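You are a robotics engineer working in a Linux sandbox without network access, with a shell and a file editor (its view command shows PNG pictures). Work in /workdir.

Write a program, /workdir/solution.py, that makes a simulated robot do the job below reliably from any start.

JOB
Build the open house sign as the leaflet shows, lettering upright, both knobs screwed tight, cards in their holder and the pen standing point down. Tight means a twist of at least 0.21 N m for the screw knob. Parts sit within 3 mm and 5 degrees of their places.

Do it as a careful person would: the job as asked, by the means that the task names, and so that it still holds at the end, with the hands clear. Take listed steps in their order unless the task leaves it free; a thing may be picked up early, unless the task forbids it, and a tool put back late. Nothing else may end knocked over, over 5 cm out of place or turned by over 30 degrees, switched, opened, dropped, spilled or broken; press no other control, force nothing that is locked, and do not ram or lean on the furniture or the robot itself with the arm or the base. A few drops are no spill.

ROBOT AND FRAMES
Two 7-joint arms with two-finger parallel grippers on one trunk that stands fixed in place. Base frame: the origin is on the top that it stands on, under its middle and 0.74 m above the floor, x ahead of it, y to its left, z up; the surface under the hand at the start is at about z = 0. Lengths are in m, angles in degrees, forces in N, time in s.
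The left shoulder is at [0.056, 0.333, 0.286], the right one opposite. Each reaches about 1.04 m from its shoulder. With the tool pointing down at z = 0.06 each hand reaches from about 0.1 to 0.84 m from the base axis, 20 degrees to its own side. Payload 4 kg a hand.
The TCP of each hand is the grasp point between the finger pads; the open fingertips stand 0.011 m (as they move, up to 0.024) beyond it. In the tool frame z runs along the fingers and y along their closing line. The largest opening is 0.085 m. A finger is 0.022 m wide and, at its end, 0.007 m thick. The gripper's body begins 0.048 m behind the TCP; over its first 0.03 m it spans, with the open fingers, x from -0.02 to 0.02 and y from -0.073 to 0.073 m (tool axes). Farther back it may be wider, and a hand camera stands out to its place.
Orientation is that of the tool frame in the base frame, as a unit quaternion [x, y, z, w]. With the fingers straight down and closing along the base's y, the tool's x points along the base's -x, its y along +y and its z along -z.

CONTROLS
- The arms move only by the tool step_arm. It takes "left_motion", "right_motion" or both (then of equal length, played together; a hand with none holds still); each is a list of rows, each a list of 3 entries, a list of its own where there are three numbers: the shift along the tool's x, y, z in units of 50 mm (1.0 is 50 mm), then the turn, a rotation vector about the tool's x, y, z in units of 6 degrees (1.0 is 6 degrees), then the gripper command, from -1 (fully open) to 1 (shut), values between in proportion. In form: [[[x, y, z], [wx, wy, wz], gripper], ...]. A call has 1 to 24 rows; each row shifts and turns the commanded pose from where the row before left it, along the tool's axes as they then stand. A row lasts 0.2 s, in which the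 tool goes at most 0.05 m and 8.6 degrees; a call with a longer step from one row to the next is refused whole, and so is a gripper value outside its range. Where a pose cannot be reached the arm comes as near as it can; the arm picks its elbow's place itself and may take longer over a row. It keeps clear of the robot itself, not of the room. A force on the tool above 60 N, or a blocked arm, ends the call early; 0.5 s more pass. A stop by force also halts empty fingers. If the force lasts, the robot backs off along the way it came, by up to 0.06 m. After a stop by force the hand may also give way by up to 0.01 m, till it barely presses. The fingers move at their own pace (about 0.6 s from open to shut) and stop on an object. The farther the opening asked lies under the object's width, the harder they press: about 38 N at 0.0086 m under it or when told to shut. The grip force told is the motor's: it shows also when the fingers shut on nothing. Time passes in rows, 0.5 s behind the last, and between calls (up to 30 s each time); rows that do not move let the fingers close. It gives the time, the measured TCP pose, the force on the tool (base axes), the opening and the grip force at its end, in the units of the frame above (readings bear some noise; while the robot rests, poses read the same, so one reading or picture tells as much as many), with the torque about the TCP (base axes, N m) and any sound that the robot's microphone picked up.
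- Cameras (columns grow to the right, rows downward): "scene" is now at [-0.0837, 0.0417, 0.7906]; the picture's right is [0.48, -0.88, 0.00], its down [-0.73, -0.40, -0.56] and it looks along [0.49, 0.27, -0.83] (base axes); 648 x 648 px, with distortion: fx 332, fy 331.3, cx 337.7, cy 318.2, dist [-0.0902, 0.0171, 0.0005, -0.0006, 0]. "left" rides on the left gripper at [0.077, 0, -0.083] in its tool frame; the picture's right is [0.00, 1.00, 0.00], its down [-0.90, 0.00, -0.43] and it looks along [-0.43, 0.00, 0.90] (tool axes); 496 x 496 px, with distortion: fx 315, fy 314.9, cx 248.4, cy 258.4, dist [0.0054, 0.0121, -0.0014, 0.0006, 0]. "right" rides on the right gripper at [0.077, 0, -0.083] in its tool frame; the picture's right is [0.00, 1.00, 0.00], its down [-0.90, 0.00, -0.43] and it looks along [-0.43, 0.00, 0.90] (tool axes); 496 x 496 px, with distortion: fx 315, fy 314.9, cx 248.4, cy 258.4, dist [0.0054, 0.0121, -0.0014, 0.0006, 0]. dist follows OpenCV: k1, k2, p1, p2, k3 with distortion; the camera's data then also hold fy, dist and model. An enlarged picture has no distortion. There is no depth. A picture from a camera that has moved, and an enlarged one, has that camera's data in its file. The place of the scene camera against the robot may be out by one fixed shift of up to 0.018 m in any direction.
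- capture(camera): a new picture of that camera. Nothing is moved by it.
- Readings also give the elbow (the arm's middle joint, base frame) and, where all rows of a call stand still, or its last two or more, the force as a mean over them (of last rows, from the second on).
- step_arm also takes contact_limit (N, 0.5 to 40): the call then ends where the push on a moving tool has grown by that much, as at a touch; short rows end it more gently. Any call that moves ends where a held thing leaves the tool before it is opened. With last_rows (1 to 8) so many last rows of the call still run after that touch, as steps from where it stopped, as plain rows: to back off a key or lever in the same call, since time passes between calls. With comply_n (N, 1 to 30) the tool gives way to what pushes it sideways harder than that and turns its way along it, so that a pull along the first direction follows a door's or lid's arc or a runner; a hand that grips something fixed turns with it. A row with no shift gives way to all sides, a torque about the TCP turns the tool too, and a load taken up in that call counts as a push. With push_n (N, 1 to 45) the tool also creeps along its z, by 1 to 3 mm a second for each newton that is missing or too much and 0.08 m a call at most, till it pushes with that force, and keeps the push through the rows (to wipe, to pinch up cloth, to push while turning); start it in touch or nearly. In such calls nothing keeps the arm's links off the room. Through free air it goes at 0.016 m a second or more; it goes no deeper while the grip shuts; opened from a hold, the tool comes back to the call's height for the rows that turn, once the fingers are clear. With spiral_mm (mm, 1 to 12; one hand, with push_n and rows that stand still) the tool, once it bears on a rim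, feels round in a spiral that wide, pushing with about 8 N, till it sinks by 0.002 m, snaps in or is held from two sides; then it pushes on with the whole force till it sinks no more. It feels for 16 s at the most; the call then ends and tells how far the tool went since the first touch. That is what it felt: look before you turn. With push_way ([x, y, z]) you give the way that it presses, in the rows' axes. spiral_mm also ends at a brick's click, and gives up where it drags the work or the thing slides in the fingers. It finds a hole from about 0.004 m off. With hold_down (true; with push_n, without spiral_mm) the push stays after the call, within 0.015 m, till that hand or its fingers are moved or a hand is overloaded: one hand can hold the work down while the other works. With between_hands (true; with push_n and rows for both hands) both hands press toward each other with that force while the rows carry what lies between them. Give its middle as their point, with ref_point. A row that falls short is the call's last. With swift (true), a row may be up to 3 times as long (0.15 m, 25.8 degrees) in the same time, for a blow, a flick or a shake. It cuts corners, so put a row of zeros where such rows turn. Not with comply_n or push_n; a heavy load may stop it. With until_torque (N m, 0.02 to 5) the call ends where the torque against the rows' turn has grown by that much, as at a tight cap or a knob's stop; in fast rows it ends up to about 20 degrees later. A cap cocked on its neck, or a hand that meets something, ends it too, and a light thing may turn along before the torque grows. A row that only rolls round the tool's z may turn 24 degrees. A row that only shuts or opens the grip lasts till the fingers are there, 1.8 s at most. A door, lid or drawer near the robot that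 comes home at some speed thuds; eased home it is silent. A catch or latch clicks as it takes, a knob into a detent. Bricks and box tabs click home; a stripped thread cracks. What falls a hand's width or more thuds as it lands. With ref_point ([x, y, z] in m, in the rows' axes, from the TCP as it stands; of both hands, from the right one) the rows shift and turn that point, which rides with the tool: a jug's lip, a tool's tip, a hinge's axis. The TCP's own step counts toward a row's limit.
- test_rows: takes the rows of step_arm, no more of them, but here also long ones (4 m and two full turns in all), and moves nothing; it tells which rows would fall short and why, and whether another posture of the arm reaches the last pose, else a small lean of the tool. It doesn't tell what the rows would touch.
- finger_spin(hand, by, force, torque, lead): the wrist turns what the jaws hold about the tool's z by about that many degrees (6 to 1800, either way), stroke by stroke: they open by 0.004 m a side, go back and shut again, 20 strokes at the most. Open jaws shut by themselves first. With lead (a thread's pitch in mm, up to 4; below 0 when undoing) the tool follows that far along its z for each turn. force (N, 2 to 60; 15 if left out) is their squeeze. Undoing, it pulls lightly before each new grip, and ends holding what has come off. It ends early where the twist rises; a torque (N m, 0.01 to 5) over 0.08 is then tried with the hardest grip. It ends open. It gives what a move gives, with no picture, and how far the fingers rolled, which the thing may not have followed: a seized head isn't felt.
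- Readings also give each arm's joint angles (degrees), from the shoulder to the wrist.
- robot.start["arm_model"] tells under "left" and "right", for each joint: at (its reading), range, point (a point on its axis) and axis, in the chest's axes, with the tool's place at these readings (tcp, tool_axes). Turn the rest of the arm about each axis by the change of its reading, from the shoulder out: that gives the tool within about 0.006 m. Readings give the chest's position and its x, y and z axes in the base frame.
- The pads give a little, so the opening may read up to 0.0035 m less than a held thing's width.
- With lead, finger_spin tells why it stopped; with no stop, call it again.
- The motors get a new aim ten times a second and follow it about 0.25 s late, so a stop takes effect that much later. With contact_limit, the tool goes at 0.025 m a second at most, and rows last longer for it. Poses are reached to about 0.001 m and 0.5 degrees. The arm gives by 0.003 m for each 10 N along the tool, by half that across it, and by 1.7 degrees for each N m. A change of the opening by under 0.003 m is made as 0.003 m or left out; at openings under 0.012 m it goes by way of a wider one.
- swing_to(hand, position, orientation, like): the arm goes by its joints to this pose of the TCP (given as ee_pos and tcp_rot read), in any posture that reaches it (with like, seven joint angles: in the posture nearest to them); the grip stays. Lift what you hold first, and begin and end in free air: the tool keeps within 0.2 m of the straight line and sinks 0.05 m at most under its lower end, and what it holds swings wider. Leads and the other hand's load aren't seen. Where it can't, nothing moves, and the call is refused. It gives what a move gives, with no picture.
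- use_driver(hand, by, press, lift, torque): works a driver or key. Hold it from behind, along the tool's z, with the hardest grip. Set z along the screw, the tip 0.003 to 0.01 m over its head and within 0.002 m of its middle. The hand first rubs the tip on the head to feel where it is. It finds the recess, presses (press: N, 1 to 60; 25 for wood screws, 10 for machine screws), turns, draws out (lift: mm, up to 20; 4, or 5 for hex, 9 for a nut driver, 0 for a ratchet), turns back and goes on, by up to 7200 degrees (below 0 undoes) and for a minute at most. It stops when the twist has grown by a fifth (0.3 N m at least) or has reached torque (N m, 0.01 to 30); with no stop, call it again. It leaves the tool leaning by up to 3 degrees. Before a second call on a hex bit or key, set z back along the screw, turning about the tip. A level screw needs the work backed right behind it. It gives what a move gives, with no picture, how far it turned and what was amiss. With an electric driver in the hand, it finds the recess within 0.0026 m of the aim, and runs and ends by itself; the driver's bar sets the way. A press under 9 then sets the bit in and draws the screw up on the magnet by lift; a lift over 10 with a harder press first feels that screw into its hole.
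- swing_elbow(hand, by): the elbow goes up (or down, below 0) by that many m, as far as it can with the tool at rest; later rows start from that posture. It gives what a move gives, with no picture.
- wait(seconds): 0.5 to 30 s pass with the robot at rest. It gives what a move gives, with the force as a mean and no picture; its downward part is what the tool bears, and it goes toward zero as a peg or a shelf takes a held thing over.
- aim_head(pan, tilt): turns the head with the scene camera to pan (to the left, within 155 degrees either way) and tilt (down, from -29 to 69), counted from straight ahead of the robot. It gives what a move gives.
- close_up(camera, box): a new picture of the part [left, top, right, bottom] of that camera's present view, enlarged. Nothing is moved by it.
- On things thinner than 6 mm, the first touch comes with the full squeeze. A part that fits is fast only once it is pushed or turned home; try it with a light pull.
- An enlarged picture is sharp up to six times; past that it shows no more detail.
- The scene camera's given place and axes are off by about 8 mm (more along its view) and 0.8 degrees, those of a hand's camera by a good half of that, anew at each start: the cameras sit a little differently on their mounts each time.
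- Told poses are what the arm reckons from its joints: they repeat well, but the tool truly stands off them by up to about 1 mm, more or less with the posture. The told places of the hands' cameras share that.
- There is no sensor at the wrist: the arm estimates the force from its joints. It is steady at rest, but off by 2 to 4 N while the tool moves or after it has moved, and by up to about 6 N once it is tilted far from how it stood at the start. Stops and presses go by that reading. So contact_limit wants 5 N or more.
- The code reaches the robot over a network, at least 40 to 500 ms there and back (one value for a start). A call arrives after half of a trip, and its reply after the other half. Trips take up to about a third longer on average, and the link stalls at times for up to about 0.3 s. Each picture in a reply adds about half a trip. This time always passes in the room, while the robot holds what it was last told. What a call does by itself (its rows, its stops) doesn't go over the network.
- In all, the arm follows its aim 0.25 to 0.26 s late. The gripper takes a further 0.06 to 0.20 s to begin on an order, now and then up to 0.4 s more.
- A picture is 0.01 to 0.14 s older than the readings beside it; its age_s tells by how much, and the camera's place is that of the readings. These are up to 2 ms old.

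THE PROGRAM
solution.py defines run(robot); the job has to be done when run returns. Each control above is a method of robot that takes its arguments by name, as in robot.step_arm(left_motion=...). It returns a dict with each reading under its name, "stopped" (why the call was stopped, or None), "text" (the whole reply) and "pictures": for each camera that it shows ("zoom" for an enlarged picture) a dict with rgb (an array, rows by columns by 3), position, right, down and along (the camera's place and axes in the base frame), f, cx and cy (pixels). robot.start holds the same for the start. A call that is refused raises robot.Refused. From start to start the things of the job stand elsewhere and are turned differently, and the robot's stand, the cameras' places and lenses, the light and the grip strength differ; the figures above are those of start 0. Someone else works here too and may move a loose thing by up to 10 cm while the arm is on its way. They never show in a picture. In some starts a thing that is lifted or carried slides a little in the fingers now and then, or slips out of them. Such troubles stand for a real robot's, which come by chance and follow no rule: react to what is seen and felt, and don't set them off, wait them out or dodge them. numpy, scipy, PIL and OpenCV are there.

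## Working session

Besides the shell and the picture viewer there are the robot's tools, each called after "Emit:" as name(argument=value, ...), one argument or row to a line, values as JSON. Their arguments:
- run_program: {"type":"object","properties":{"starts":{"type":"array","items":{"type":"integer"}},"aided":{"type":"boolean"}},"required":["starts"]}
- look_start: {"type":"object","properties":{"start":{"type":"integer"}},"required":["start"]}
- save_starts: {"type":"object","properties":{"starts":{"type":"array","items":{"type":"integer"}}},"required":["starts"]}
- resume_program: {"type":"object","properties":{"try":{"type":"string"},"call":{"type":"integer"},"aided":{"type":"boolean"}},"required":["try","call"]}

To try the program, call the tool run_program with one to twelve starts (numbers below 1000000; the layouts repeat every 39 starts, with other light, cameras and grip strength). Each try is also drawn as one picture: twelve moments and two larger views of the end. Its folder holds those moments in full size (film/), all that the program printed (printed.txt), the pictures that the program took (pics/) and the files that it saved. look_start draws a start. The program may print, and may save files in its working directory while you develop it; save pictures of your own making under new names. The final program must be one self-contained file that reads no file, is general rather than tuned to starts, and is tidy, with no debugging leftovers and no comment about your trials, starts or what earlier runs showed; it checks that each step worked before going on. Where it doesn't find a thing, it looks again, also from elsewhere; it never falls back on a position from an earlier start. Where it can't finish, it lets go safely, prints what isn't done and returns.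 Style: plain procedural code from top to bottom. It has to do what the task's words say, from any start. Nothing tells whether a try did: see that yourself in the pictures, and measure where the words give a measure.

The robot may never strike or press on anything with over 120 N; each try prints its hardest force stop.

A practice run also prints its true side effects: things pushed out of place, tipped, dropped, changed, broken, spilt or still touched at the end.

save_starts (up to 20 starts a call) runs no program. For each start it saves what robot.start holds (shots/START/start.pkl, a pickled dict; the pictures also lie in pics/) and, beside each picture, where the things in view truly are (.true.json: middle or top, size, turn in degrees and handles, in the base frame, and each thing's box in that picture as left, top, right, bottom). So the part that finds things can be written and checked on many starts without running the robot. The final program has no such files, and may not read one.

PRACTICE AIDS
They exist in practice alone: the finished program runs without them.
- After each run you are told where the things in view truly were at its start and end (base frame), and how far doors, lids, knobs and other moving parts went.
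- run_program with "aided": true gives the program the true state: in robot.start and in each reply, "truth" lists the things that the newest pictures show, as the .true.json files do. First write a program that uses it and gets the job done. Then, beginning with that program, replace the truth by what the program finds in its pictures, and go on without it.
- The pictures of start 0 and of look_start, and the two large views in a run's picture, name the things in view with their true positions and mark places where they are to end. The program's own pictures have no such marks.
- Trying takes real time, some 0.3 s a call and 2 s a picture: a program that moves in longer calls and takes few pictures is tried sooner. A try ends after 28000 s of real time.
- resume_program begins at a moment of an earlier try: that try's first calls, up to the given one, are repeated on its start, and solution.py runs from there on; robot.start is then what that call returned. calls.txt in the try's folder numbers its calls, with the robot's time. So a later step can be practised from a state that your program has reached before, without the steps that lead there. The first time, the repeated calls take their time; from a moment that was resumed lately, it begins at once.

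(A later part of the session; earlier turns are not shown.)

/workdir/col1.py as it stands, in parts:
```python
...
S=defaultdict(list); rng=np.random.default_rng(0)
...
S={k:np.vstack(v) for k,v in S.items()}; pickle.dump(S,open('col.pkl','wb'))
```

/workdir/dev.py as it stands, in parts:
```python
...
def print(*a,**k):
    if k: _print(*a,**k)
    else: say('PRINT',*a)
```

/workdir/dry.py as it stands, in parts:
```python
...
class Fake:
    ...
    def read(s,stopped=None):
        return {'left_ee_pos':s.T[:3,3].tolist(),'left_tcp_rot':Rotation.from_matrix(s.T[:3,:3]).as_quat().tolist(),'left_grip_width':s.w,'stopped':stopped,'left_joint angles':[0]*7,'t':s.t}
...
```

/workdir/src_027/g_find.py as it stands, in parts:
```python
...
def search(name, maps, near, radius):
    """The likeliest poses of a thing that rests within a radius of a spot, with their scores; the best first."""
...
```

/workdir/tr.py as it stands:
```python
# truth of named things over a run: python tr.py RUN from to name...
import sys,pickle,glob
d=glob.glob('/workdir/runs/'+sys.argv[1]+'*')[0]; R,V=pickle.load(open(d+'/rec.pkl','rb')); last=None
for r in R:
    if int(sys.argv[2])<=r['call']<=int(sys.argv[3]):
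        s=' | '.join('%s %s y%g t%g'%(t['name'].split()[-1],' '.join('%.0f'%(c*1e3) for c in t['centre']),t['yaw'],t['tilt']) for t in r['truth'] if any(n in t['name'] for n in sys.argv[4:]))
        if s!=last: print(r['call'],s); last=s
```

```bash
cd /workdir && ./lg 027_start130 0 70 | cut -c1-170 | head -60; cat src/g_find.py
```

```text
 14 34.9 fit mat pic 8 n 1 sh 0.37 p 0.78 (0.3531 0.5201 0.0040 y88.9 t0.0) 
 14 34.9 spot mat (0.3513 0.3365 0.0040 y90.4 t0.0) 0.5s
 14 34.9 calibrate 0.57 left [-0.8 -1.6 2.7 0.2 0.2 0.1] 
 14 34.9 fit base pic 8 n 1 sh 0.34 p 0.66 (0.2961 0.4119 0.0210 y-89.9 t0.0) 
 14 34.9 spot base (0.2962 0.3395 0.0210 y-90.0 t0.0) 0.4s
 14 34.9 calibrate 0.73 left [-0.9 -1.7 3. 0.2 0.2 0. ] (0.2962 0.3395 0.0210 y-90.0 t0.0)
 21 43.2 calibrate 0.63 scene [-16. -10.9 7.2 0.2 0.5 -0.3] (0.2962 0.3395 0.0210 y-90.0 t0.0)
 21 43.2 spot leaflet (0.6278 0.3725 0.1334 y85.6 t31.0) 0.8s
 21 43.2 spot red panel (0.3914 0.5947 0.0510 y89.8 t0.0) err[ 1.4 -0.3 0. ] T[y-90 t0] 0.6s
 21 43.2 spot green strip (0.3260 0.5962 0.0230 y89.9 t0.0) err[1. 1.2 0. ] T[y-90 t0] 1.5s
 21 43.2 spot blue strip (0.2609 0.5968 0.0230 y89.9 t0.0) err[0.9 1.8 0. ] T[y-90 t0] 1.6s
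 21 43.2 spot pen (0.4253 0.1044 0.0720 y80.4 t0.0) err[ 0.3 -0.6 0. ] T[y-90 t0] 0.9s
 21 43.2 spot rail (0.4315 0.3398 0.0250 y89.9 t0.0) err[ 1.5 -0.2 0. ] T[y-90 t0] 1.7s
 21 43.2 spot first post (0.4564 0.5501 0.1010 y-178.7 t0.0) err[ 1.4 0.1 -0. ] T[y90 t0] 2.8s
 21 43.2 spot second post (0.4570 0.6396 0.1010 y164.1 t0.0) err[ 2. -0.4 -0. ] T[y-90 t0] 2.7s
 21 43.2 spot first knob (0.3020 0.1100 0.0267 y77.5 t0.0) err[-0. -2. 3.6] T[y27 t90] 0.2s
 21 43.2 spot second knob (0.4819 0.2420 0.0266 y70.0 t0.0) err[ 1.9 -0. 3.6] T[y-158 t90] 0.2s
 21 43.2 spot holder (0.2238 0.0082 0.0220 y146.2 t0.0) err[1.8 1.2 0. ] T[y-37 t0] 1.7s
 21 43.2 spot cards (0.4730 0.0220 0.0335 y-97.2 t0.0) err[ 1. -1. -0.5] T[y83 t0] 0.9s
 31 83.8 calibrate 0.59 left [-1.2 -3.2 3.8 0.1 0.1 -0. ] (0.2959 0.3395 0.0210 y-90.0 t0.0) err[ 0.9 -0.5 0. ] T[y-90 t0]
 31 83.8 calibrate 0.59 left [-1.1 -3.3 3.8 0.1 0.1 -0.1] (0.2959 0.3395 0.0210 y-89.9 t0.0) err[ 0.9 -0.5 0. ] T[y-90 t0]
 31 83.8 calibrate 0.59 left [-1.1 -3.3 3.8 0.1 0.1 -0.1] (0.2959 0.3395 0.0210 y-89.9 t0.0) err[ 0.9 -0.5 0. ] T[y-90 t0]
 31 83.8 calibrate 0.66 left [-1.3 -2.7 3.5 0.1 0.2 -0. ] (0.2960 0.3394 0.0210 y-89.9 t0.0) err[ 1. -0.6 0. ] T[y-90 t0]
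 31 83.8 calibrate 0.64 scene [-14.6 -13.2 7.2 0. 0.4 -0.3] (0.2960 0.3394 0.0210 y-90.0 t0.0) err[ 1. -0.6 0. ] T[y-90 t0]
 31 83.8 calibrate 0.64 scene [-14.4 -13.5 7.3 0. 0.4 -0.3] (0.2960 0.3394 0.0210 y-90.0 t0.0) err[ 1. -0.6 0. ] T[y-90 t0]
 40 101.8 fit cards pic 35 n 6 sh 0.84 p 0.99 (0.4722 0.0220 0.0328 y83.1 t0.4) err[ 0.2 -1. -1.2] T[y83 t0] 
 49 120.3 fit holder pic 44 n 9 sh 0.82 p 0.54 (0.2222 0.0062 0.0218 y142.6 t1.2) err[ 0.2 -0.8 -0.2] T[y-37 t0] 
 58 145.3 fit second knob pic 53 n 3 sh 0.84 p 0.89 (0.4807 0.2407 0.0227 y-28.7 t90.0) err[ 0.7 -1.3 -0.3] T[y-158 t90] 
 67 158.1 fit first knob pic 62 n 3 sh 0.88 p 0.91 (0.3029 0.1108 0.0227 y-179.5 t90.0) err[ 0.9 -1.2 -0.3] T[y27 t90] 
 67 158.1 === bring first knob
 67 158.1 plan first knob cost 13.3 tool (0.300 0.111 0.040 lean 0 cam -179) grasp [ 0. 17. 22.] w30 to [0.257, 0.076, 0.023] t90 3.7s

# ---------------------------------------------------------------- finding things

def over(name, spots):
    """How far spots (x, y) lie within the rim of a flat thing; below zero outside it."""
    S, half = placed(things[name]['pose'], things[name]['kind']['hull'])[0]
    return (half[:2] - np.abs((spots - S[:2, 3]) @ S[:2, :2])).min(-1)


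def floor_at(spots):
    """The height of the table, the mat or the base at spots (x, y)."""
    z = np.zeros(len(spots))
    for name, top in (('mat', MAT_TOP), ('base', MAT_TOP + 0.026)):
        if things[name]['pose'] is not None:
            z[over(name, spots) > 0] = top
    return z


def resting(kind, rest, spots, yaws):
    """Poses of a part that rests so with its middle over the spots, turned by the yaws."""
    poses = np.tile(np.eye(4), (len(spots), 1, 1))
    poses[:, :3, :3] = turns(Z, yaws) @ rest[:3, :3]
    poses[:, :2, 3] = spots - (poses[:, :3, :3] @ kind['middle'])[:, :2]
    poses[:, 2, 3] = floor_at(spots) + rest[2, 3] - (kind['edges'][:, :3] @ rest[2, :3]).min()
    return poses


def outline_scores(kind, poses, maps, depth):
    """For each pose, how well and how evenly the part's colour lies inside its outline and not outside."""
    S, half = kind['outline']
    contrasts, shown, lengths = [], [], []
    for view, colour, free in maps:
        M = (into_camera(view) @ poses @ S).astype(np.float32)
        sight = unit(-np.einsum('nji,nj->ni', M[:, :3, :3], M[:, :3, 3]))
        for axis, extent, direction in zip(np.eye(3), half, M.T[:3, :3].transpose(0, 2, 1)):
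            across = np.cross(sight, axis)
            along = np.linspace(-0.7, 0.7, 2 + int(4 * extent / half.max()), dtype=np.float32) * np.float32(extent)
            depths = np.clip([[-depth], [depth]], -np.abs(unit(across)) @ half, None)[..., None]
            for side in (-1, 1):
                rims = np.sign(side * across) * half + depths * side * unit(across)
                rims = np.einsum('nij,snj->sni', M[:, :3, :3], rims.astype(np.float32)) + M[:, :3, 3]
                uv = project(view, rims[:, None] + along[:, None, None] * direction)
                counts = pick(free, uv).prod(0)
                within, without = pick(colour, uv)
                contrasts.append((counts * (within - without)).sum(0) / np.maximum(counts.sum(0), 1))
                shown.append(counts.mean(0))
                lengths.append(np.sqrt(norm(across) * extent))
    contrasts, shown, lengths = np.reshape([contrasts, shown, lengths], (3, len(maps), 6, -1))
    weights = shown * lengths / lengths.sum(1, keepdims=True)
    total = weights.sum((0, 1)) + 0.15
    mean = (weights * contrasts).sum((0, 1)) / total
    uneven = (weights * np.maximum(mean - contrasts, 0)).sum((0, 1)) / total
    return (mean - 0.5 * uneven) * np.minimum(weights.sum(1).max(0) / 0.7, 1)


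def by_silhouette(kind, near, maps):
    """The poses with their middle near a point in which a rounded part best covers the patch of its colour."""
    middles = near + grid(*[[-0.004, 0, 0.004]] * 3)
    attitudes = [(0, 0), (180, 0), *grid([25, 60, 90, 125, 154], steps(0, 330, 30)), *grid([100], steps(15, 345, 30))]
    poses = np.array([[frame(middle) @ turn(Z, yaw) @ turn(X, tilt) @ frame(-kind['middle']) for middle in middles]
                      for tilt, yaw in attitudes])
    scores = np.zeros(poses.shape[:2])
    for view, colour, free in maps:
        M = into_camera(view) @ poses
        lumps = [project(view, lump @ M[..., :3, :3].swapaxes(2, 3) + M[..., None, :3, 3]) for lump in kind['lumps']]
        corner = np.concatenate(lumps, 2).min((0, 1, 2))
        scale = 64 / (np.concatenate(lumps, 2) - corner).max()
        gain = cv2.warpAffine((colour - 0.4) * free, np.c_[np.eye(2), -corner] * scale, (64, 64))
        for k in np.ndindex(scores.shape):
            mask = np.zeros((64, 64), np.float32)
            for uv in lumps:
                fill_hull(mask, (uv[k] - corner) * scale, 1)
            scores[k] += np.vdot(mask, gain)
    return [poses[k, np.argmax(scores[k])] for k in [*np.argsort(-scores.max(1))[:4], 0]]


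def tumble(kind, pose, maps):
    """Lets a pose wander in all ways, by ever smaller steps, to where its outline fits best."""
    S, half = kind['outline']
    levers = np.sqrt(half @ half - half ** 2)
    chance = np.random.default_rng(0)
    for spread in (0.012, 0.009, 0.006, 0.004, 0.003, 0.002):
        moves = np.tile(np.eye(4), (1200, 1, 1))
        moves[1:, :3, 3] = chance.normal(0, spread, (1199, 3)) * chance.random((1199, 1))
        moves[1:, :3, :3] = Rotation.from_rotvec(chance.normal(0, spread / levers, (1199, 3)) * 0.7).as_matrix()
        poses = pose @ S @ moves @ inv(S)
        scores = outline_scores(kind, poses, maps, np.clip(spread, 0.002, 0.004))
        pose = poses[np.argmax(scores)]
    return pose


def colour_maps(name, views, shunned=()):
    """For each view: the view, where it shows a thing's colour, and where nothing else lays claim to it."""
    colour, floors = things[name]['kind']['colour'], ('mat', 'base') if things[name]['moved'] else ('mat',)
    claimed = [(S, half + 0.002) for S, half in [*hulls(name, *floors), *shunned]]
    speck = np.ones((3, 3) if 'white' in colour else (1, 1), np.uint8)
    return [(view, cv2.GaussianBlur(cv2.morphologyEx(likeness(view, colour), cv2.MORPH_OPEN, speck), (0, 0), 0.7),
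             unclaimed(view, claimed)) for view in views]


def colour_layer(maps, spots, height):
    """How much of the colour shows at a height over the floor at spots (x, y), in the views that see there."""
    points = np.c_[spots, floor_at(spots) + height]
    colours, counts = 0, 0.3
    for view, colour, free in maps:
        uv = project(view, apply(into_camera(view), points))
        colours, counts = colours + pick(colour * free, uv), counts + pick(free, uv)
    return np.float32(colours / counts)


def search(name, maps, near, radius):
    """The likeliest poses of a thing that rests within a radius of a spot, with their scores; the best first."""
    kind = things[name]['kind']
    S, half = kind['outline']
    step = np.clip(np.median(half) / 3, 0.003, 0.015)
    yaw_step = min(np.degrees(1.5 * step / half.max()), 15)
    ticks, around = (step * np.arange(-int(r / step) - 3, int(r / step) + 4) for r in (radius, norm(half)))
    spots, cells = near[:2] + grid(ticks, ticks), grid(around, around, [0])
    allowed = name == 'mat' or (norm(spots) > 0.075) & (over('mat', spots) > -ROOM_ROUND_MAT)
    found = []
    for rest in kind['lies']:
        box = resting(kind, rest, np.full((1, 2), 9.0), np.zeros(1))[0] @ S
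        tall = np.abs(box[2, :3]) @ half
        rises = tall * np.array([-0.7, 0, 0.7] if tall > 0.016 else [0])
        layers = [colour_layer(maps, spots, box[2, 3] + rise).reshape(len(ticks), -1) for rise in rises]
        trials = []
        for yaw in np.arange(0, 360 if rest[2, 2] < 0.99 else 1 if kind['twins'] is ALL_ROUND else 180, yaw_step):
            hint = 0
            for rise, layer in zip(rises, layers):
                outside = (np.abs((cells + rise * Z) @ (turn(Z, yaw) @ box)[:3, :3]) - half).max(1) / step
                inside, ring = outside < 0.5, (outside > 0.5) & (outside < 2.5)
                kernel = np.float32(inside / inside.sum() - 0.4 * ring / ring.sum()).reshape(len(around), -1)
                hint = hint + cv2.filter2D(layer, -1, kernel).ravel() * allowed / len(rises)
            trials.append(np.c_[spots, np.full(len(spots), yaw), hint][hint > 0.1])
        trials = np.vstack(trials)
        trials = trials[np.argsort(-trials[:, 3])[:20000], :3]
        if not len(trials):
            continue
        merits = outline_scores(kind, resting(kind, rest, trials[:, :2], trials[:, 2]), maps, step)
        while merits.max() > 0.03 and sum(each[2] is rest for each in found) < 4:
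            top = trials[np.argmax(merits)]
            merits[norm(trials[:, :2] - top[:2]) < max(half.max() / 2, 0.02)] = 0
            for wide, depth in ((1.5, 0.75 * step), (0.5, min(0.75 * step, 0.002 + 0.04 * half.max()))):
                close = top + grid(*[np.linspace(-wide, wide, 7)] * 3) * [step, step, yaw_step]
                poses = resting(kind, rest, close[:, :2], close[:, 2])
                scores = outline_scores(kind, poses, maps, depth)
                top = close[np.argmax(scores)]
            found.append((scores.max(), poses[np.argmax(scores)], rest))
    return sorted((each[:2] for each in found), key=lambda each: -each[0])


def on_faces(name, pose, view, points, squarely):
    """The pixels of points on the faces of a thing's outline, and which of them show, at least so squarely."""
    kind, M = things[name]['kind'], into_camera(view) @ pose
    S, half = kind['outline']
    normals = np.trunc((points - S[:3, 3]) / half * 1.001)
    uv = project(view, apply(M, points))
    seen = (pick(view['open'], uv) > 0) & ((unit(inv(M)[:3, 3] - points) * normals).sum(1) > squarely)
    return uv, seen & ~hidden(np.zeros(3), apply(M, points), screens(view, name) + placed(M, kind['hull'][1:]), -0.0004)


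def paint_match(name, pose, views, colour, points):
    """How much of a colour shows at points on the faces of a thing's outline."""
    values = [[0.0]]
    for view in views:
        uv, seen = on_faces(name, pose, view, points, 0.12)
        values.append(pick(likeness(view, colour), uv[seen]))
    return np.concatenate(values).mean()


def groove_match(name, pose, views):
    """How clearly a groove shows where a post in this pose has it; below zero where plain wood shows there."""
    evidence = 0.0
    for view in views:
        for points in things[name]['kind']['groove']:
            uv, seen = on_faces(name, pose, view, points, 0.2)
            left, middle, right = pick(view['tint'], uv)[:, 2].reshape(3, -1)
            contrast = np.abs(middle - np.clip(middle, np.minimum(left, right), np.maximum(left, right)))
            seen = seen.reshape(3, -1).all(0) & (norm(np.ptp(uv.reshape(3, -1, 2), axis=0)) > 7)
            evidence += np.mean(seen * np.minimum(contrast / 0.3 - 1, 1))
    return evidence


def right_way_round(name, pose, views):
    """Of the ways in which a panel or post fills its outline, the one that fits its lettering or groove best.

    Its last pose counts too; that of a panel counts little once it has been lost."""
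    thing, kind = things[name], things[name]['kind']
    if kind['groove']:
        poses, habit = [pose @ T for T in ALL_ROUND[::6]], 0.1
        merits = [groove_match(name, each, views) for each in poses]
    elif len(kind['bare']):
        poses = [pose @ about(kind['middle'], turn(X, tip) @ facing) for tip in (0, 180) for facing in HALF_TURNS]
        merits = [paint_match(name, each, views, kind['colour'], kind['bare']) for each in poses]
        habit = 0.04 if thing['lost'] else 0.3
    else:
        return pose
    return poses[np.argmax(merits + habit * np.array([np.vdot(each[:3, :3], thing['pose'][:3, :3]) for each in poses]))]


def fit_thing(name, guess, views, sigma, reach, axes=None, hosts=()):
    """Lays a thing on its edges from a guess that is good to sigma (shifts and turns along the axes).

    Hosts may each shift a little, and so may the head's view against the hand's. Gives the pose, the share of edges
    found, the match of the colours, a score from both, the hosts' shifts, and the share of their edges that is amiss."""
    kind = things[name]['kind']
    pivot = frame(apply(guess, kind['middle']), None if axes is None else axes[:3, :3])
    rest = inv(pivot) @ guess

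    def placing(view, k):
        M, head = into_camera(view), view['camera'] == 'scene'
        if k < 0:
            return lambda x: M @ shifted(pivot, head * x[6:9]) @ nudge(x) @ rest
        return lambda x: M @ shifted(things[hosts[k]]['pose'], head * x[6:9] + x[9:].reshape(-1, 3)[k])

    models = {name: kind, **{host: dict(things[host]['kind'], edges=things[host]['kind']['mouth']) for host in hosts}}
    jobs = [(view, models[each], placing(view, k), screens(view, each))
            for k, each in enumerate(models, -1) for view in views]
    slack = 0.0007 * any(view['camera'] == 'left' for view in views)
    x, tally = fit(jobs, [*sigma, slack, slack, slack, *[0.0015, 0.0015, 0.0007] * len(hosts)], reach)
    points, found = tally.reshape(-1, len(views), 2).sum(1).T
    pose = pivot @ nudge(x) @ rest
    paint = [paint_match(name, pose, views, *each) for each in kind['paint']]
    return dict(pose=pose, points=points[0], found=found[0], share=found[0] / (points[0] + 3) / kind['sharpness'], paint=paint[0],
                score=found[0] / (points[0] + 20) + 0.3 * sum(paint) + kind['bias'] * (pose[2, 2] > 0.8),
                shifts=x[9:].reshape(-1, 3), amiss=np.sum(points[1:] - found[1:]) / (np.sum(points[1:]) + 20))


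def best_fit(name, guesses, views, sigma, reach, axes=None):
    return max((fit_thing(name, guess, views, sigma, reach, axes) for guess in guesses), key=lambda each: each['score'])


def levelled(kind, pose):
    """The pose in which the part rests on what is under it, if that is near the given one; else None."""
    for rest in kind['lies'] + kind['rests']:
        for turned in (rest, rest @ turn(Z, 180), rest @ turn(Z, 90), rest @ turn(Z, -90)):
            up = pose[:3, :3] @ turned[2, :3]
            if kind['twins'] is ALL_ROUND and rest[2, 2] < 0.99:
                up = Z - pose[2, 2] * pose[:3, 2]
            if angle(up, Z) < 15:
                middle = apply(pose, kind['middle'])
                level = about(middle, turn(unit(np.cross(up, Z)), angle(up, Z))) @ pose
                gap = apply(level, kind['edges'][:, :3])[:, 2].min() - floor_at(middle[None, :2])[0] - rest[2, 3]
                if abs(gap) < 0.006:
                    return shifted(level, -gap * Z)
    return None


def propped(name, level):
    """How a level part would lie on what is under it; None if that changes nothing or is too steep."""
    S, half = things[name]['kind']['outline']
    box = level @ S
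    upward = np.abs(box[2, :3]) > 0.9
    arms = grid(*([0] if up else steps(0.001 - h, h - 0.001, 0.003) for up, h in zip(upward, half))) @ box[:2, :3].T
    under = heights(box[:2, 3] + arms, racks() + cores(name))
    lowest = box[2, 3] - half @ upward
    if np.ptp(under) == 0 and under[0] < lowest + 0.001:
        return None
    z, *slope = linprog(X, -np.c_[np.ones(len(arms)), arms], -under, bounds=(None, None)).x
    normal = np.r_[np.negative(slope), 1]
    tip = turn(unit(np.cross(Z, normal)), angle(Z, normal))
    return shifted(about([*box[:2, 3], lowest], tip) @ level, (z - lowest) * Z) if norm(slope) < 1.5 else None


def lookalikes(kind, pose):
    return [pose @ about(kind['middle'], T) for T in kind['lookalikes']]


def candidates(name, views, loose):
    """Poses that a thing may have near where it is thought to be."""
    thing, kind, maps = things[name], things[name]['kind'], colour_maps(name, views)
    found = search(name, maps, apply(thing['pose'], kind['middle']), 0.05)
    poses = [pose for score, pose in found[:3] if score > 0.6 * found[0][0]]
    if loose:
        poses = [tumble(kind, pose, maps) for pose in poses[:2]] + poses
    if poses and kind['lumps']:
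        poses = by_silhouette(kind, apply(poses[0], kind['middle']), maps)
    return [each for pose in [thing['pose'], *poses] for each in lookalikes(kind, pose)]


def seats_near(name, poses):
    """The poses of the goals that lie near one of the given poses, each turned as that is."""
    kind, seats = things[name]['kind'], []
    for goal in things[name]['goals']:
        pose = min(poses, key=lambda pose: norm((pose - goal['pose'])[:3, 3]))
        if goal['hosts'] and not goal['cost'] and norm((pose - goal['pose'])[:3, 3]) < 0.02:
            seats.append(min((goal['pose'] @ twin for twin in kind['twins']), key=lambda seat: np.abs(seat - pose).sum()))
    return seats


def judge(name, guesses, views, loose):
    """The best fit from the guesses. A part lies at rest or in a seat, unless it is loose and clearly looks otherwise."""
    thing, kind, fits = things[name], things[name]['kind'], []
    if loose:
        loosely = [0.004, 0.004, 0.002, 3, 3, 6]
        pose = best_fit(name, guesses, views, loosely, 0.005)['pose']
        fits.append((-0.1, best_fit(name, [pose @ frame(slide) for slide in kind['slides']], views, loosely, 0.004)))
        guesses = [fits[-1][1]['pose'], *guesses]
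    levels = [pose for pose in (levelled(kind, guess) for guess in guesses) if pose is not None]
    if levels:
        flatly = [0.004, 0.004, 0, 0, 0, 6]
        pose = best_fit(name, levels, views, flatly, 0.005)['pose']
        levels = [pose @ frame(slide) for slide in kind['slides'] if abs(pose[2, :3] @ slide) < 0.0005]
        fits.append((0, best_fit(name, levels, views, flatly, 0.003)))
        props = [pose for pose in (propped(name, level) for level in levels) if pose is not None]
        if props and loose and not kind['lumps']:
            fits.append((-0.04, best_fit(name, props, views, [0.003, 0.003, 0.001, 1.5, 1.5, 4], 0.004)))
    for seat in seats_near(name, [thing['pose']] + [found['pose'] for _, found in fits]):
        fits.append((0.08, fit_thing(name, seat, views, [0.001, 0.001, 0.0005, 0.7, 0.7, 1.5], 0.003)))
    favour, found = max(fits, key=lambda each: each[0] + each[1]['score'])
    return dict(found, pose=right_way_round(name, found['pose'], views), score=found['score'] + favour)


def spot(name, views, near, radius, shunned=()):
    """Finds a thing roughly in pictures from afar. Tells whether it was found."""
    kind = things[name]['kind']
    things[name].update(pose=None, sure=False)
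    found = search(name, colour_maps(name, views, shunned), near, radius)
    fits = [(merit, fit_thing(name, guess, views, [0.005, 0.005, 0, 0, 0, 3], 0.006))
            for merit, pose in found[:6] if merit > max(0.5 * found[0][0], 0.12)
            for guess in (lookalikes(kind, pose) if name == 'base' else [pose])]
    if fits:
        things[name]['pose'] = max(fits, key=lambda each: 1.5 * each[0] + each[1]['score'])[1]['pose']
    return bool(fits)


def calibrate(camera, views, names, sigma, reach, loose):
    """Finds the error of a camera's told pose from standing things, whose own places may be off by loose.

    Gives the share of their edges that this camera shows."""
    def moved(name, x):
        dx, dy, yaw = x[6:].reshape(-1, 3)[names.index(name)]
        return things[name]['pose'] @ nudge([dx, dy, 0, 0, 0, yaw])

    def placing(view, name):
        M, own = into_camera(view), view['camera'] == camera
        return lambda x: inv(nudge(own * x)) @ M @ moved(name, x)

    jobs = [(view, things[name]['kind'], placing(view, name), screens(view, name)) for view in views for name in names]
    x, tally = fit(jobs, [sigma] * 3 + [sigma * 100] * 3 + [loose, loose, loose * 200] * len(names), reach)
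    lenses[camera]['error'] = lenses[camera]['error'] @ nudge(x)
    for name in names:
        things[name]['pose'] = moved(name, x)
    points, found = tally[[job[0]['camera'] == camera for job in jobs]].sum(0)
    return found / (points + 3)


def calibrate_from_afar(view):
    """Calibrates a camera that may be far off, from a picture of the base. Tells whether that worked."""
    camera, trials = view['camera'], []
    for shift in grid(*[steps(-0.04, 0.04, 0.01)] * 2, [0]):
        lenses[camera]['error'] = frame(shift)
        trials.append((calibrate(camera, [view], ['base'], 0.01, 0.009, 0), lenses[camera]['error']))
    share, lenses[camera]['error'] = max(trials, key=lambda trial: trial[0])
    return share > 0.5


def mat_tint(views):
    points = apply(things['mat']['pose'], grid(steps(-0.13, 0.13, 0.01), steps(-0.35, 0.35, 0.01), [MAT_TOP]))
    tints = []
    for view in views:
        uv = project(view, apply(into_camera(view), points))
        tints.append(pick(view['tint'], uv[pick(view['open'], uv) > 0]))
    return np.median(np.vstack(tints), 0)


def find_clutter(views):
    """Boxes round whatever is neither bare mat, bare table nor a known thing: low on the mat, high beside it."""
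    cell, centre = 0.002, things['mat']['pose'][:2, 3]
    xs, ys = steps(-0.3, 0.3, cell) + centre[0], steps(-0.66, 0.66, cell) + centre[1]
    spots = grid(xs, ys)
    within = over('mat', spots)
    foreign, seen = np.abs(within) > 0.006, np.zeros(len(spots), bool)
    claimed = [(S, half + 0.004) for S, half in racks() + hulls('mat')]
    for view in views:
        uv = project(view, apply(into_camera(view), np.c_[spots, (within > 0) * MAT_TOP]))
        tint = pick(view['tint'], uv) - lenses['left']['tint']
        warm = tint[:, 0] - tint[:, 1]
        free = pick(unclaimed(view, claimed), uv) > 0
        foreign &= ~free | np.where(within > 0, warm > 0.18, warm < 0.15)
        seen |= free
    mask = (foreign & seen).reshape(len(xs), len(ys)).astype(np.uint8)
    count, labels = cv2.connectedComponents(cv2.morphologyEx(mask, cv2.MORPH_CLOSE, np.ones((3, 3), np.uint8)))
    solids = []
    for label in range(1, count):
        cells = labels.ravel() == label
        on_mat = within[cells].mean() > 0
        middle, size, yaw = cv2.minAreaRect(spots[cells].astype(np.float32))
        if cells.sum() >= (3 if on_mat else 100):
            top = 0.021 if on_mat else 0.15 if cells.sum() * cell ** 2 > 0.4 * size[0] * size[1] else 0.01
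            half = np.array(size) / 2 + 0.002
            solids.append(solid([*-half, 0], [*half, top], frame([*middle, 0]) @ turn(Z, yaw)))
    return solids
```

```bash
cd /workdir && for s in 106 121 131; do echo == $s; ./lg 027_start$s 140 420 | grep -E "drag|TEST|STOPPED|stop:" | cut -c1-150 | grep -B1 -A1 -E "drag" | grep -v "^--" | head -12; python tr.py 027_start$s 140 400 strip | head -12; done; echo == 120; ./lg 027_start120 85 210 | grep -E "drag|TEST|STOPPED|stop:|spot" | cut -c1-150;  python tr.py 027_start120 80 210 post; echo == 125;  ./lg 027_start125 185 300 | grep -E "drag|TEST|STOPPED|stop:|spot" | cut -c1-150;  python tr.py 027_start125 180 300 panel
```

```text
== 106
241 473.3 TEST DROP blue strip [0.2492, 0.5464, 0.2694] 0.0
251 488.4 drag blue strip (0.239 0.576 0.041 lean 20 cam 105) [ 7.59 -23.82 0. ]
255 504.4 stop: step_arm contact F [-1.6, 2.4, 2.1] w 0.0
261 513.9 drag blue strip (0.238 0.631 0.041 lean 20 cam -30) [-2.32 49.95 0. ]
279 555.1 drag blue strip (0.238 0.578 0.038 lean 0 cam 180) [ 5.33 24.43 0. ]
283 570.0 stop: step_arm contact F [-1.5, -0.2, 1.5] w 0.0
289 579.7 drag blue strip (0.239 0.576 0.041 lean 20 cam 105) [ 7.57 -23.83 0. ]
293 591.5 stop: step_arm contact F [-1.4, 2.5, 0.9] w 0.0
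142 strip 275 595 23 y-90 t0 | strip 210 595 23 y-90 t0
167 strip 280 339 230 y-90 t0 | strip 210 595 23 y-90 t0
173 strip 279 340 180 y-90 t0 | strip 210 595 23 y-90 t0
178 strip 279 340 49 y-90 t0 | strip 210 595 23 y-90 t0
183 strip 279 341 49 y-90 t0 | strip 210 595 23 y-90 t0
251 strip 279 341 49 y-90 t0 | strip 239 578 11 y-87 t90
== 121
246 402.8 TEST DROP blue strip [0.2589, 0.5947, 0.2318] 0.0
257 416.9 drag blue strip (0.290 0.600 0.038 lean 0 cam 180) [ 6.47 -24.15 0. ]
263 436.5 stop: step_arm contact F [-0.3, 0.8, -0.1] w 0.0
269 444.6 drag blue strip (0.291 0.599 0.041 lean 20 cam 75) [ 6.43 -24.16 0. ]
274 460.1 stop: step_arm contact F [-0.5, 0.8, 1.8] w 0.0
280 468.1 drag blue strip (0.291 0.693 0.040 lean 20 cam 90) [ 6.52 24.14 0. ]
295 493.3 drag blue strip (0.291 0.600 0.038 lean 0 cam 180) [ 6.45 -24.15 0. ]
301 512.6 stop: step_arm contact F [-0.6, 0.6, 1.6] w 0.0
141 strip 325 595 23 y-90 t0 | strip 260 595 23 y-90 t0
173 strip 329 340 230 y-90 t1 | strip 260 595 23 y-90 t0
179 strip 329 340 179 y-90 t0 | strip 260 595 23 y-90 t0
184 strip 330 339 49 y-90 t0 | strip 260 595 23 y-90 t0
257 strip 330 339 49 y-90 t0 | strip 291 600 11 y-90 t90
== 131
147 296.0 TEST DROP green strip [0.3466, 0.6237, 0.2714] 0.0
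157 310.7 drag green strip (0.361 0.662 0.038 lean 0 cam 180) [ -5.99 159.89 0. ]
164 333.9 stop: step_arm contact F [-1.1, -1.9, 2.6] w 0.0
191 387.4 drag green strip (0.360 0.662 0.038 lean 0 cam 180) [ -5.99 159.89 0. ]
196 399.8 stop: step_arm contact F [-1.4, -1.2, 0.5] w 0.0
210 428.5 drag green strip (0.361 0.661 0.040 lean 0 cam 180) [ -5.61 159.9 0. ]
218 441.7 stop: step_arm contact F [-1.8, -0.9, 3.2] w 0.0
157 strip 361 662 11 y-88 t90 | strip 260 695 23 y-90 t0
== 120
 85 194.3 TEST DROP first post [0.4554, 0.6393, 0.3168] 0.0
 95 207.8 drag first post (0.418 0.739 0.052 lean 0 cam 180) [24.49 -5. 0. ]
113 258.0 drag first post (0.421 0.739 0.049 lean 0 cam 180) [17.41 17.95 0. ]
119 284.3 stop: step_arm contact F [-0.7, -0.6, 1.9] w 0.0
134 314.8 drag first post (0.428 0.749 0.052 lean 0 cam -90) [159.95 -3.92 0. ]
142 338.4 stop: step_arm contact F [-0.1, -1.9, 1.5] w 0.0
162 391.5 spot first post (0.4626 0.7574 0.0100 y-127.3 t90.0) err[-2.4 -1.6 -4. ] T[y-90 t93] 0.7s
169 401.9 drag first post (0.465 0.758 0.049 lean 0 cam 180) [-128.35 95.53 0. ]
174 424.3 stop: step_arm contact F [-2.0, 0.4, 0.5] w 0.0
205 502.0 STOPPED first post there is no way to grip the first post
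95 post 420 740 15 y-90 t94 | post 455 550 101 y90 t0
125 post 430 750 15 y-90 t94 | post 455 550 101 y90 t0
149 post 465 759 14 y-90 t93 | post 455 550 101 y90 t0
181 post 399 812 10 y82 t90 | post 455 550 101 y90 t0
== 125
188 330.8 TEST DROP red panel [0.3943, 0.4949, 0.3152] 0.0
198 343.4 drag red panel (0.448 0.514 0.058 lean 0 cam -105) [25. -0.13 0. ]
203 365.8 stop: step_arm contact F [0.7, 1.0, 2.7] w 0.0
209 374.1 drag red panel (0.476 0.567 0.058 lean 20 cam 75) [-9.79 49.03 0. ]
215 391.6 stop: step_arm contact F [2.7, 1.6, 2.6] w 0.0
229 414.8 drag red panel (0.482 0.531 0.054 lean 20 cam -60) [-20.77 -13.91 0. ]
234 433.6 stop: step_arm contact F [0.7, 0.9, 1.2] w 0.0
253 472.4 spot red panel (0.4586 0.5206 0.0110 y5.1 t90.0) err[ -2.4 0.6 -15. ] T[y-86 t89] 0.4s
270 513.0 STOPPED red panel there is no way to grip the red panel
290 540.7 stop: step_arm contact F [-0.3, -1.3, 1.1] w 0.026
180 panel 390 595 51 y-90 t0
198 panel 448 514 31 y-90 t90
209 panel 474 514 26 y-94 t112
221 panel 481 533 24 y-86 t113
240 panel 461 520 26 y-86 t89
```

View /workdir/a.png

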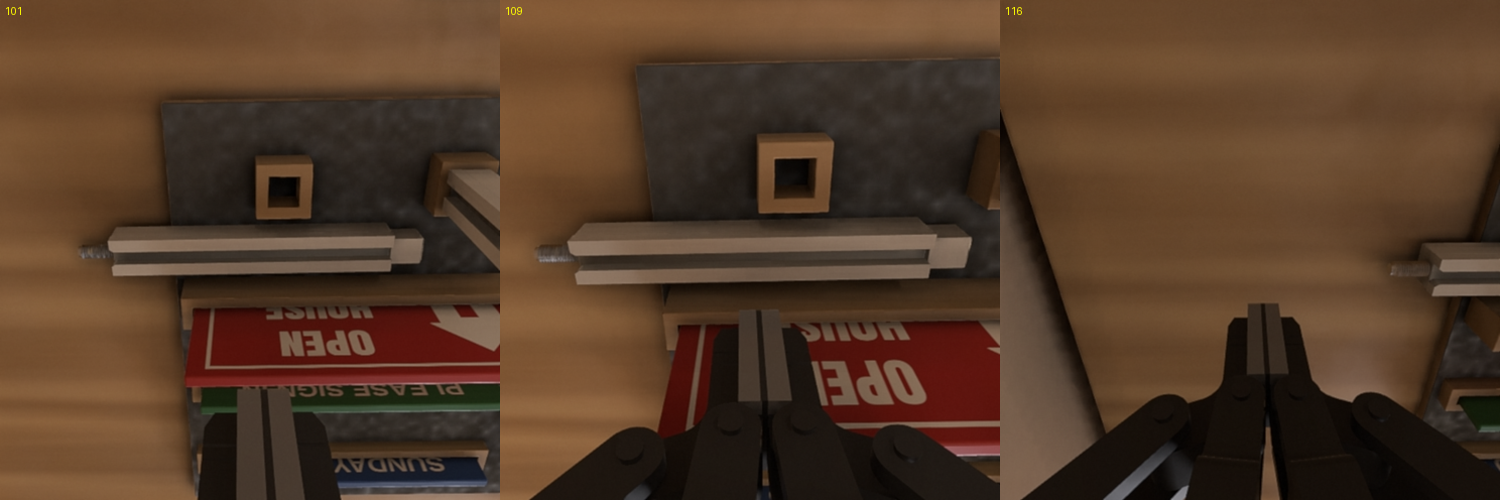

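```bash
cd /workdir && cat > slips.py <<'EOF'
import glob,re,collections
G=collections.Counter(); S=collections.Counter()
for d in sorted(glob.glob('runs/0[2-9]*')):
    try: L=open(d+'/log.txt').read().splitlines()
    except: continue
    name=None; tg=None; out=[]; n=0
    for l in L:
        m=re.search(r'=== bring (.*)',l)
        if m: name=m.group(1)
        if 'grip 0.000 ->' in l: tg=float(l.split()[1]); G[name.split()[-1]]+=1; n+=1
        if ('held thing left' in l and 'stop:' in l) or ('has slipped out' in l and 'TROUBLE' in l):
            S[name.split()[-1]]+=1; out.append('%s#%d+%.0fs'%(name,n,float(l.split()[1])-tg))
    if out: print(d[5:],n,out)
print(G,S)
EOF
python slips.py; cat why.py; cat fall.py
```

```text
023_start51 13 ['second knob#2+2s', 'second knob#12+3s']
023_start54 3 ['second knob#2+0s']
023_start66 16 ['blue strip#10+1s']
023_start7 6 ['green strip#6+3s']
024_start51 14 ['second knob#4+2s']
024_start54 6 ['green strip#6+0s']
024_start66 17 ['first knob#2+1s', 'second knob#5+2s']
024_start67 21 ['green strip#6+0s', 'green strip#7+20s', 'green strip#7+29s', 'first knob#11+3s']
026_start105 21 ['first knob#11+1s', 'first knob#14+0s', 'second knob#16+3s']
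026_start79 15 ['cards#14+2s']
026_start80 18 ['second knob#2+0s', 'rail#10+0s']
027_start130 13 ['first knob#1+0s', 'second knob#5+1s', 'first post#12+68s']
027_start90 9 ['first post#1+3s']
Counter({'knob': 196, 'post': 102, 'strip': 94, 'holder': 54, 'cards': 52, 'pen': 46, 'panel': 35, 'rail': 32}) Counter({'knob': 13, 'strip': 6, 'post': 2, 'cards': 1, 'rail': 1})
exec(open('/workdir/dry.py').read().split("if __name__")[0])
def setup(s,seed=0):
    rng=np.random.default_rng([s,seed]); w,cl=world(s,rng); W.clear(); W.update(w); things.clear()
    things.update({name: dict(kind=kind, pose=W[name].copy(), rack=[], homes=[], goals=[], grasp=[], drags=0, sure=True, moved=False, tight=False, done=False, doubts=0.0) for name, kind in KIT.items()})
    for n in things: note_rack(n)
    clutter[:]=cl; hand.update(aim=frame([.3,.3,.4])@DOWN,load=None,readings={'left_grip_width':.05})
def why(name,pose=None,place=None,play=PICK_PLAY):
    k=things[name]['kind']; place=place or make_place(things[name]['pose'],.035)
    tools=(place['pose']@np.array(k['twins'])[:,None]@k['grasps']); wd=np.broadcast_to(k['widths'],tools.shape[:2])
    fair=(tools[...,2,2]<-.45)&(abs(tools[...,2,1])<.5); t=tools[fair]; wd=wd[fair]; ok=strain(t)<np.inf
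    _print('fair',len(t),'reach',ok.sum()); t=t[ok]; wd=wd[ok]
    _print(' floor',(clearance(t,balls_at(wd+play),[])>.001).sum())
    for lab,sol in [('robot',ROBOT_BODY),('walls',walls()),('clutter',clutter),('racks',racks())]+[(n,placed(things[n]['pose'],things[n]['kind']['hull'])) for n in things if n!=name]:
        c=(clearance(t,balls_at(wd+play),sol)>.001).sum()
        if c<(clearance(t,balls_at(wd+play),[])>.001).sum(): _print('  ',lab,c)
    _print(' all',(clearance(t,balls_at(wd+play),obstacles(name))>.001).sum(),'with way',(tool_costs(t,wd,place,play,obstacles(name))<np.inf).sum())
# dry runs of fallen parts: python fall.py name first last [-v]
import sys; ARG=sys.argv[1:]; __name__='x'; exec(open('/workdir/dry.py').read())
name=[n for n in ORDER if ARG[0] in n][-1 if 'second' in ARG[0] else 0]
def setup(k):
    rng=np.random.default_rng([k,7]); s=k%39; w,cl=world(s,rng); W.clear(); W.update(w); LOG.clear(); things.clear(); clutter[:]=cl
    DEV.update(drag=False,cl=cl,picks=0,name='',seat=None,costs=[])
    for n,kind in KIT.items():
        things[n]=dict(kind=kind,pose=W[n].copy(),rack=[],homes=[],goals=[],grasp=[],doubts=0.0,drags=0,sure=False,moved=False,lost=False,tight=False,done=False); note_rack(n)
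    hand.update(aim=frame([.4,.4,.4])@turn(Z,180)@DOWN,load=None,opening=WIDEST); hand['way out']=[]
    for n in ORDER[:ORDER.index(name)]:
        g=min(goals_for(n),key=lambda g:g['cost']); W[n]=g['pose'].copy(); things[n].update(pose=W[n].copy(),moved=True,done=True)
    kind=KIT[name]; a=apply(W[name],kind['middle']); b=apply(goals_for(name)[0]['pose'],kind['middle'])
    for _ in range(500):
        at=a[:2]+(b-a)[:2]*rng.uniform(0,1)+rng.normal(0,.035,2)
        rests={'post':[turn(Y,90)@turn(Z,q) for q in(0,90,180,270)],'strip':[turn(Y,90),turn(Y,-90)],'panel':[turn(Y,90),turn(Y,-90)],'rail':[turn(Y,q) for q in(0,)],'knob':[turn(X,99)],
               'holder':[turn(Y,q) for q in(0,0,90,-90,180)],'cards':[turn(Y,90),turn(Y,-90)],'pen':ON_END}[name.split()[-1]]
        rest=rests[rng.integers(len(rests))]
        yaw=rng.normal(0,20) if name.split()[-1] in('strip','panel','rail') else rng.uniform(0,360)
        pose=resting(kind,rest,at[None],np.array([yaw]))[0]
        if 'knob' not in name:
            things[name]['pose']=pose; p=propped(name,pose); pose=pose if p is None else p
        pts=apply(pose,skeleton([kind['outline']],0.004)); pts=pts+unit(pts.mean(0)-pts)*0.002
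        if not buried(pts,hulls(name)+racks()+ROBOT_BODY).any() and pts[:,2].max()<0.075: break
    W[name]=pose; things[name].update(pose=pose.copy(),moved=True,lost=True)
    return s,pose
for k in range(int(ARG[1]),int(ARG[2])):
    s,pose=setup(k); robot=Fake(hand['aim']); hand.update(robot=robot,readings=robot.start); t=time.time(); ok='OK  '
    try: bring(name,goals_for,in_place)
    except Trouble as e: ok='FAIL'; LOG.append(str(e))
    m=apply(pose,KIT[name]['middle'])-W['base'][:3,3]*[1,1,0]
    if ok=='FAIL' or robot.bad or V or len(ARG)>3: _print(k,ok,name,m.round(3),'tilt %.0f yaw %.0f'%(angle(pose[:3,2],Z),heading(pose[:3,np.argmax(KIT[name]['outline'][1])])),'slope %.0f'%(90-angle(pose[:3,np.argmax(KIT[name]['outline'][1])],Z)),'picks',DEV['picks'],'cpu %.0f'%(time.time()-t),sorted(robot.bad)[:1] or '',sorted(set(x.replace(name,'').replace('; trying again','') for x in LOG)) or '',flush=True)
    else: DEV.setdefault('sum',[]).append('%d%s'%(DEV['picks'],'d'*sum('drag' in x for x in LOG)))
_print(name,'ok:',' '.join(DEV.get('sum',[])))
```

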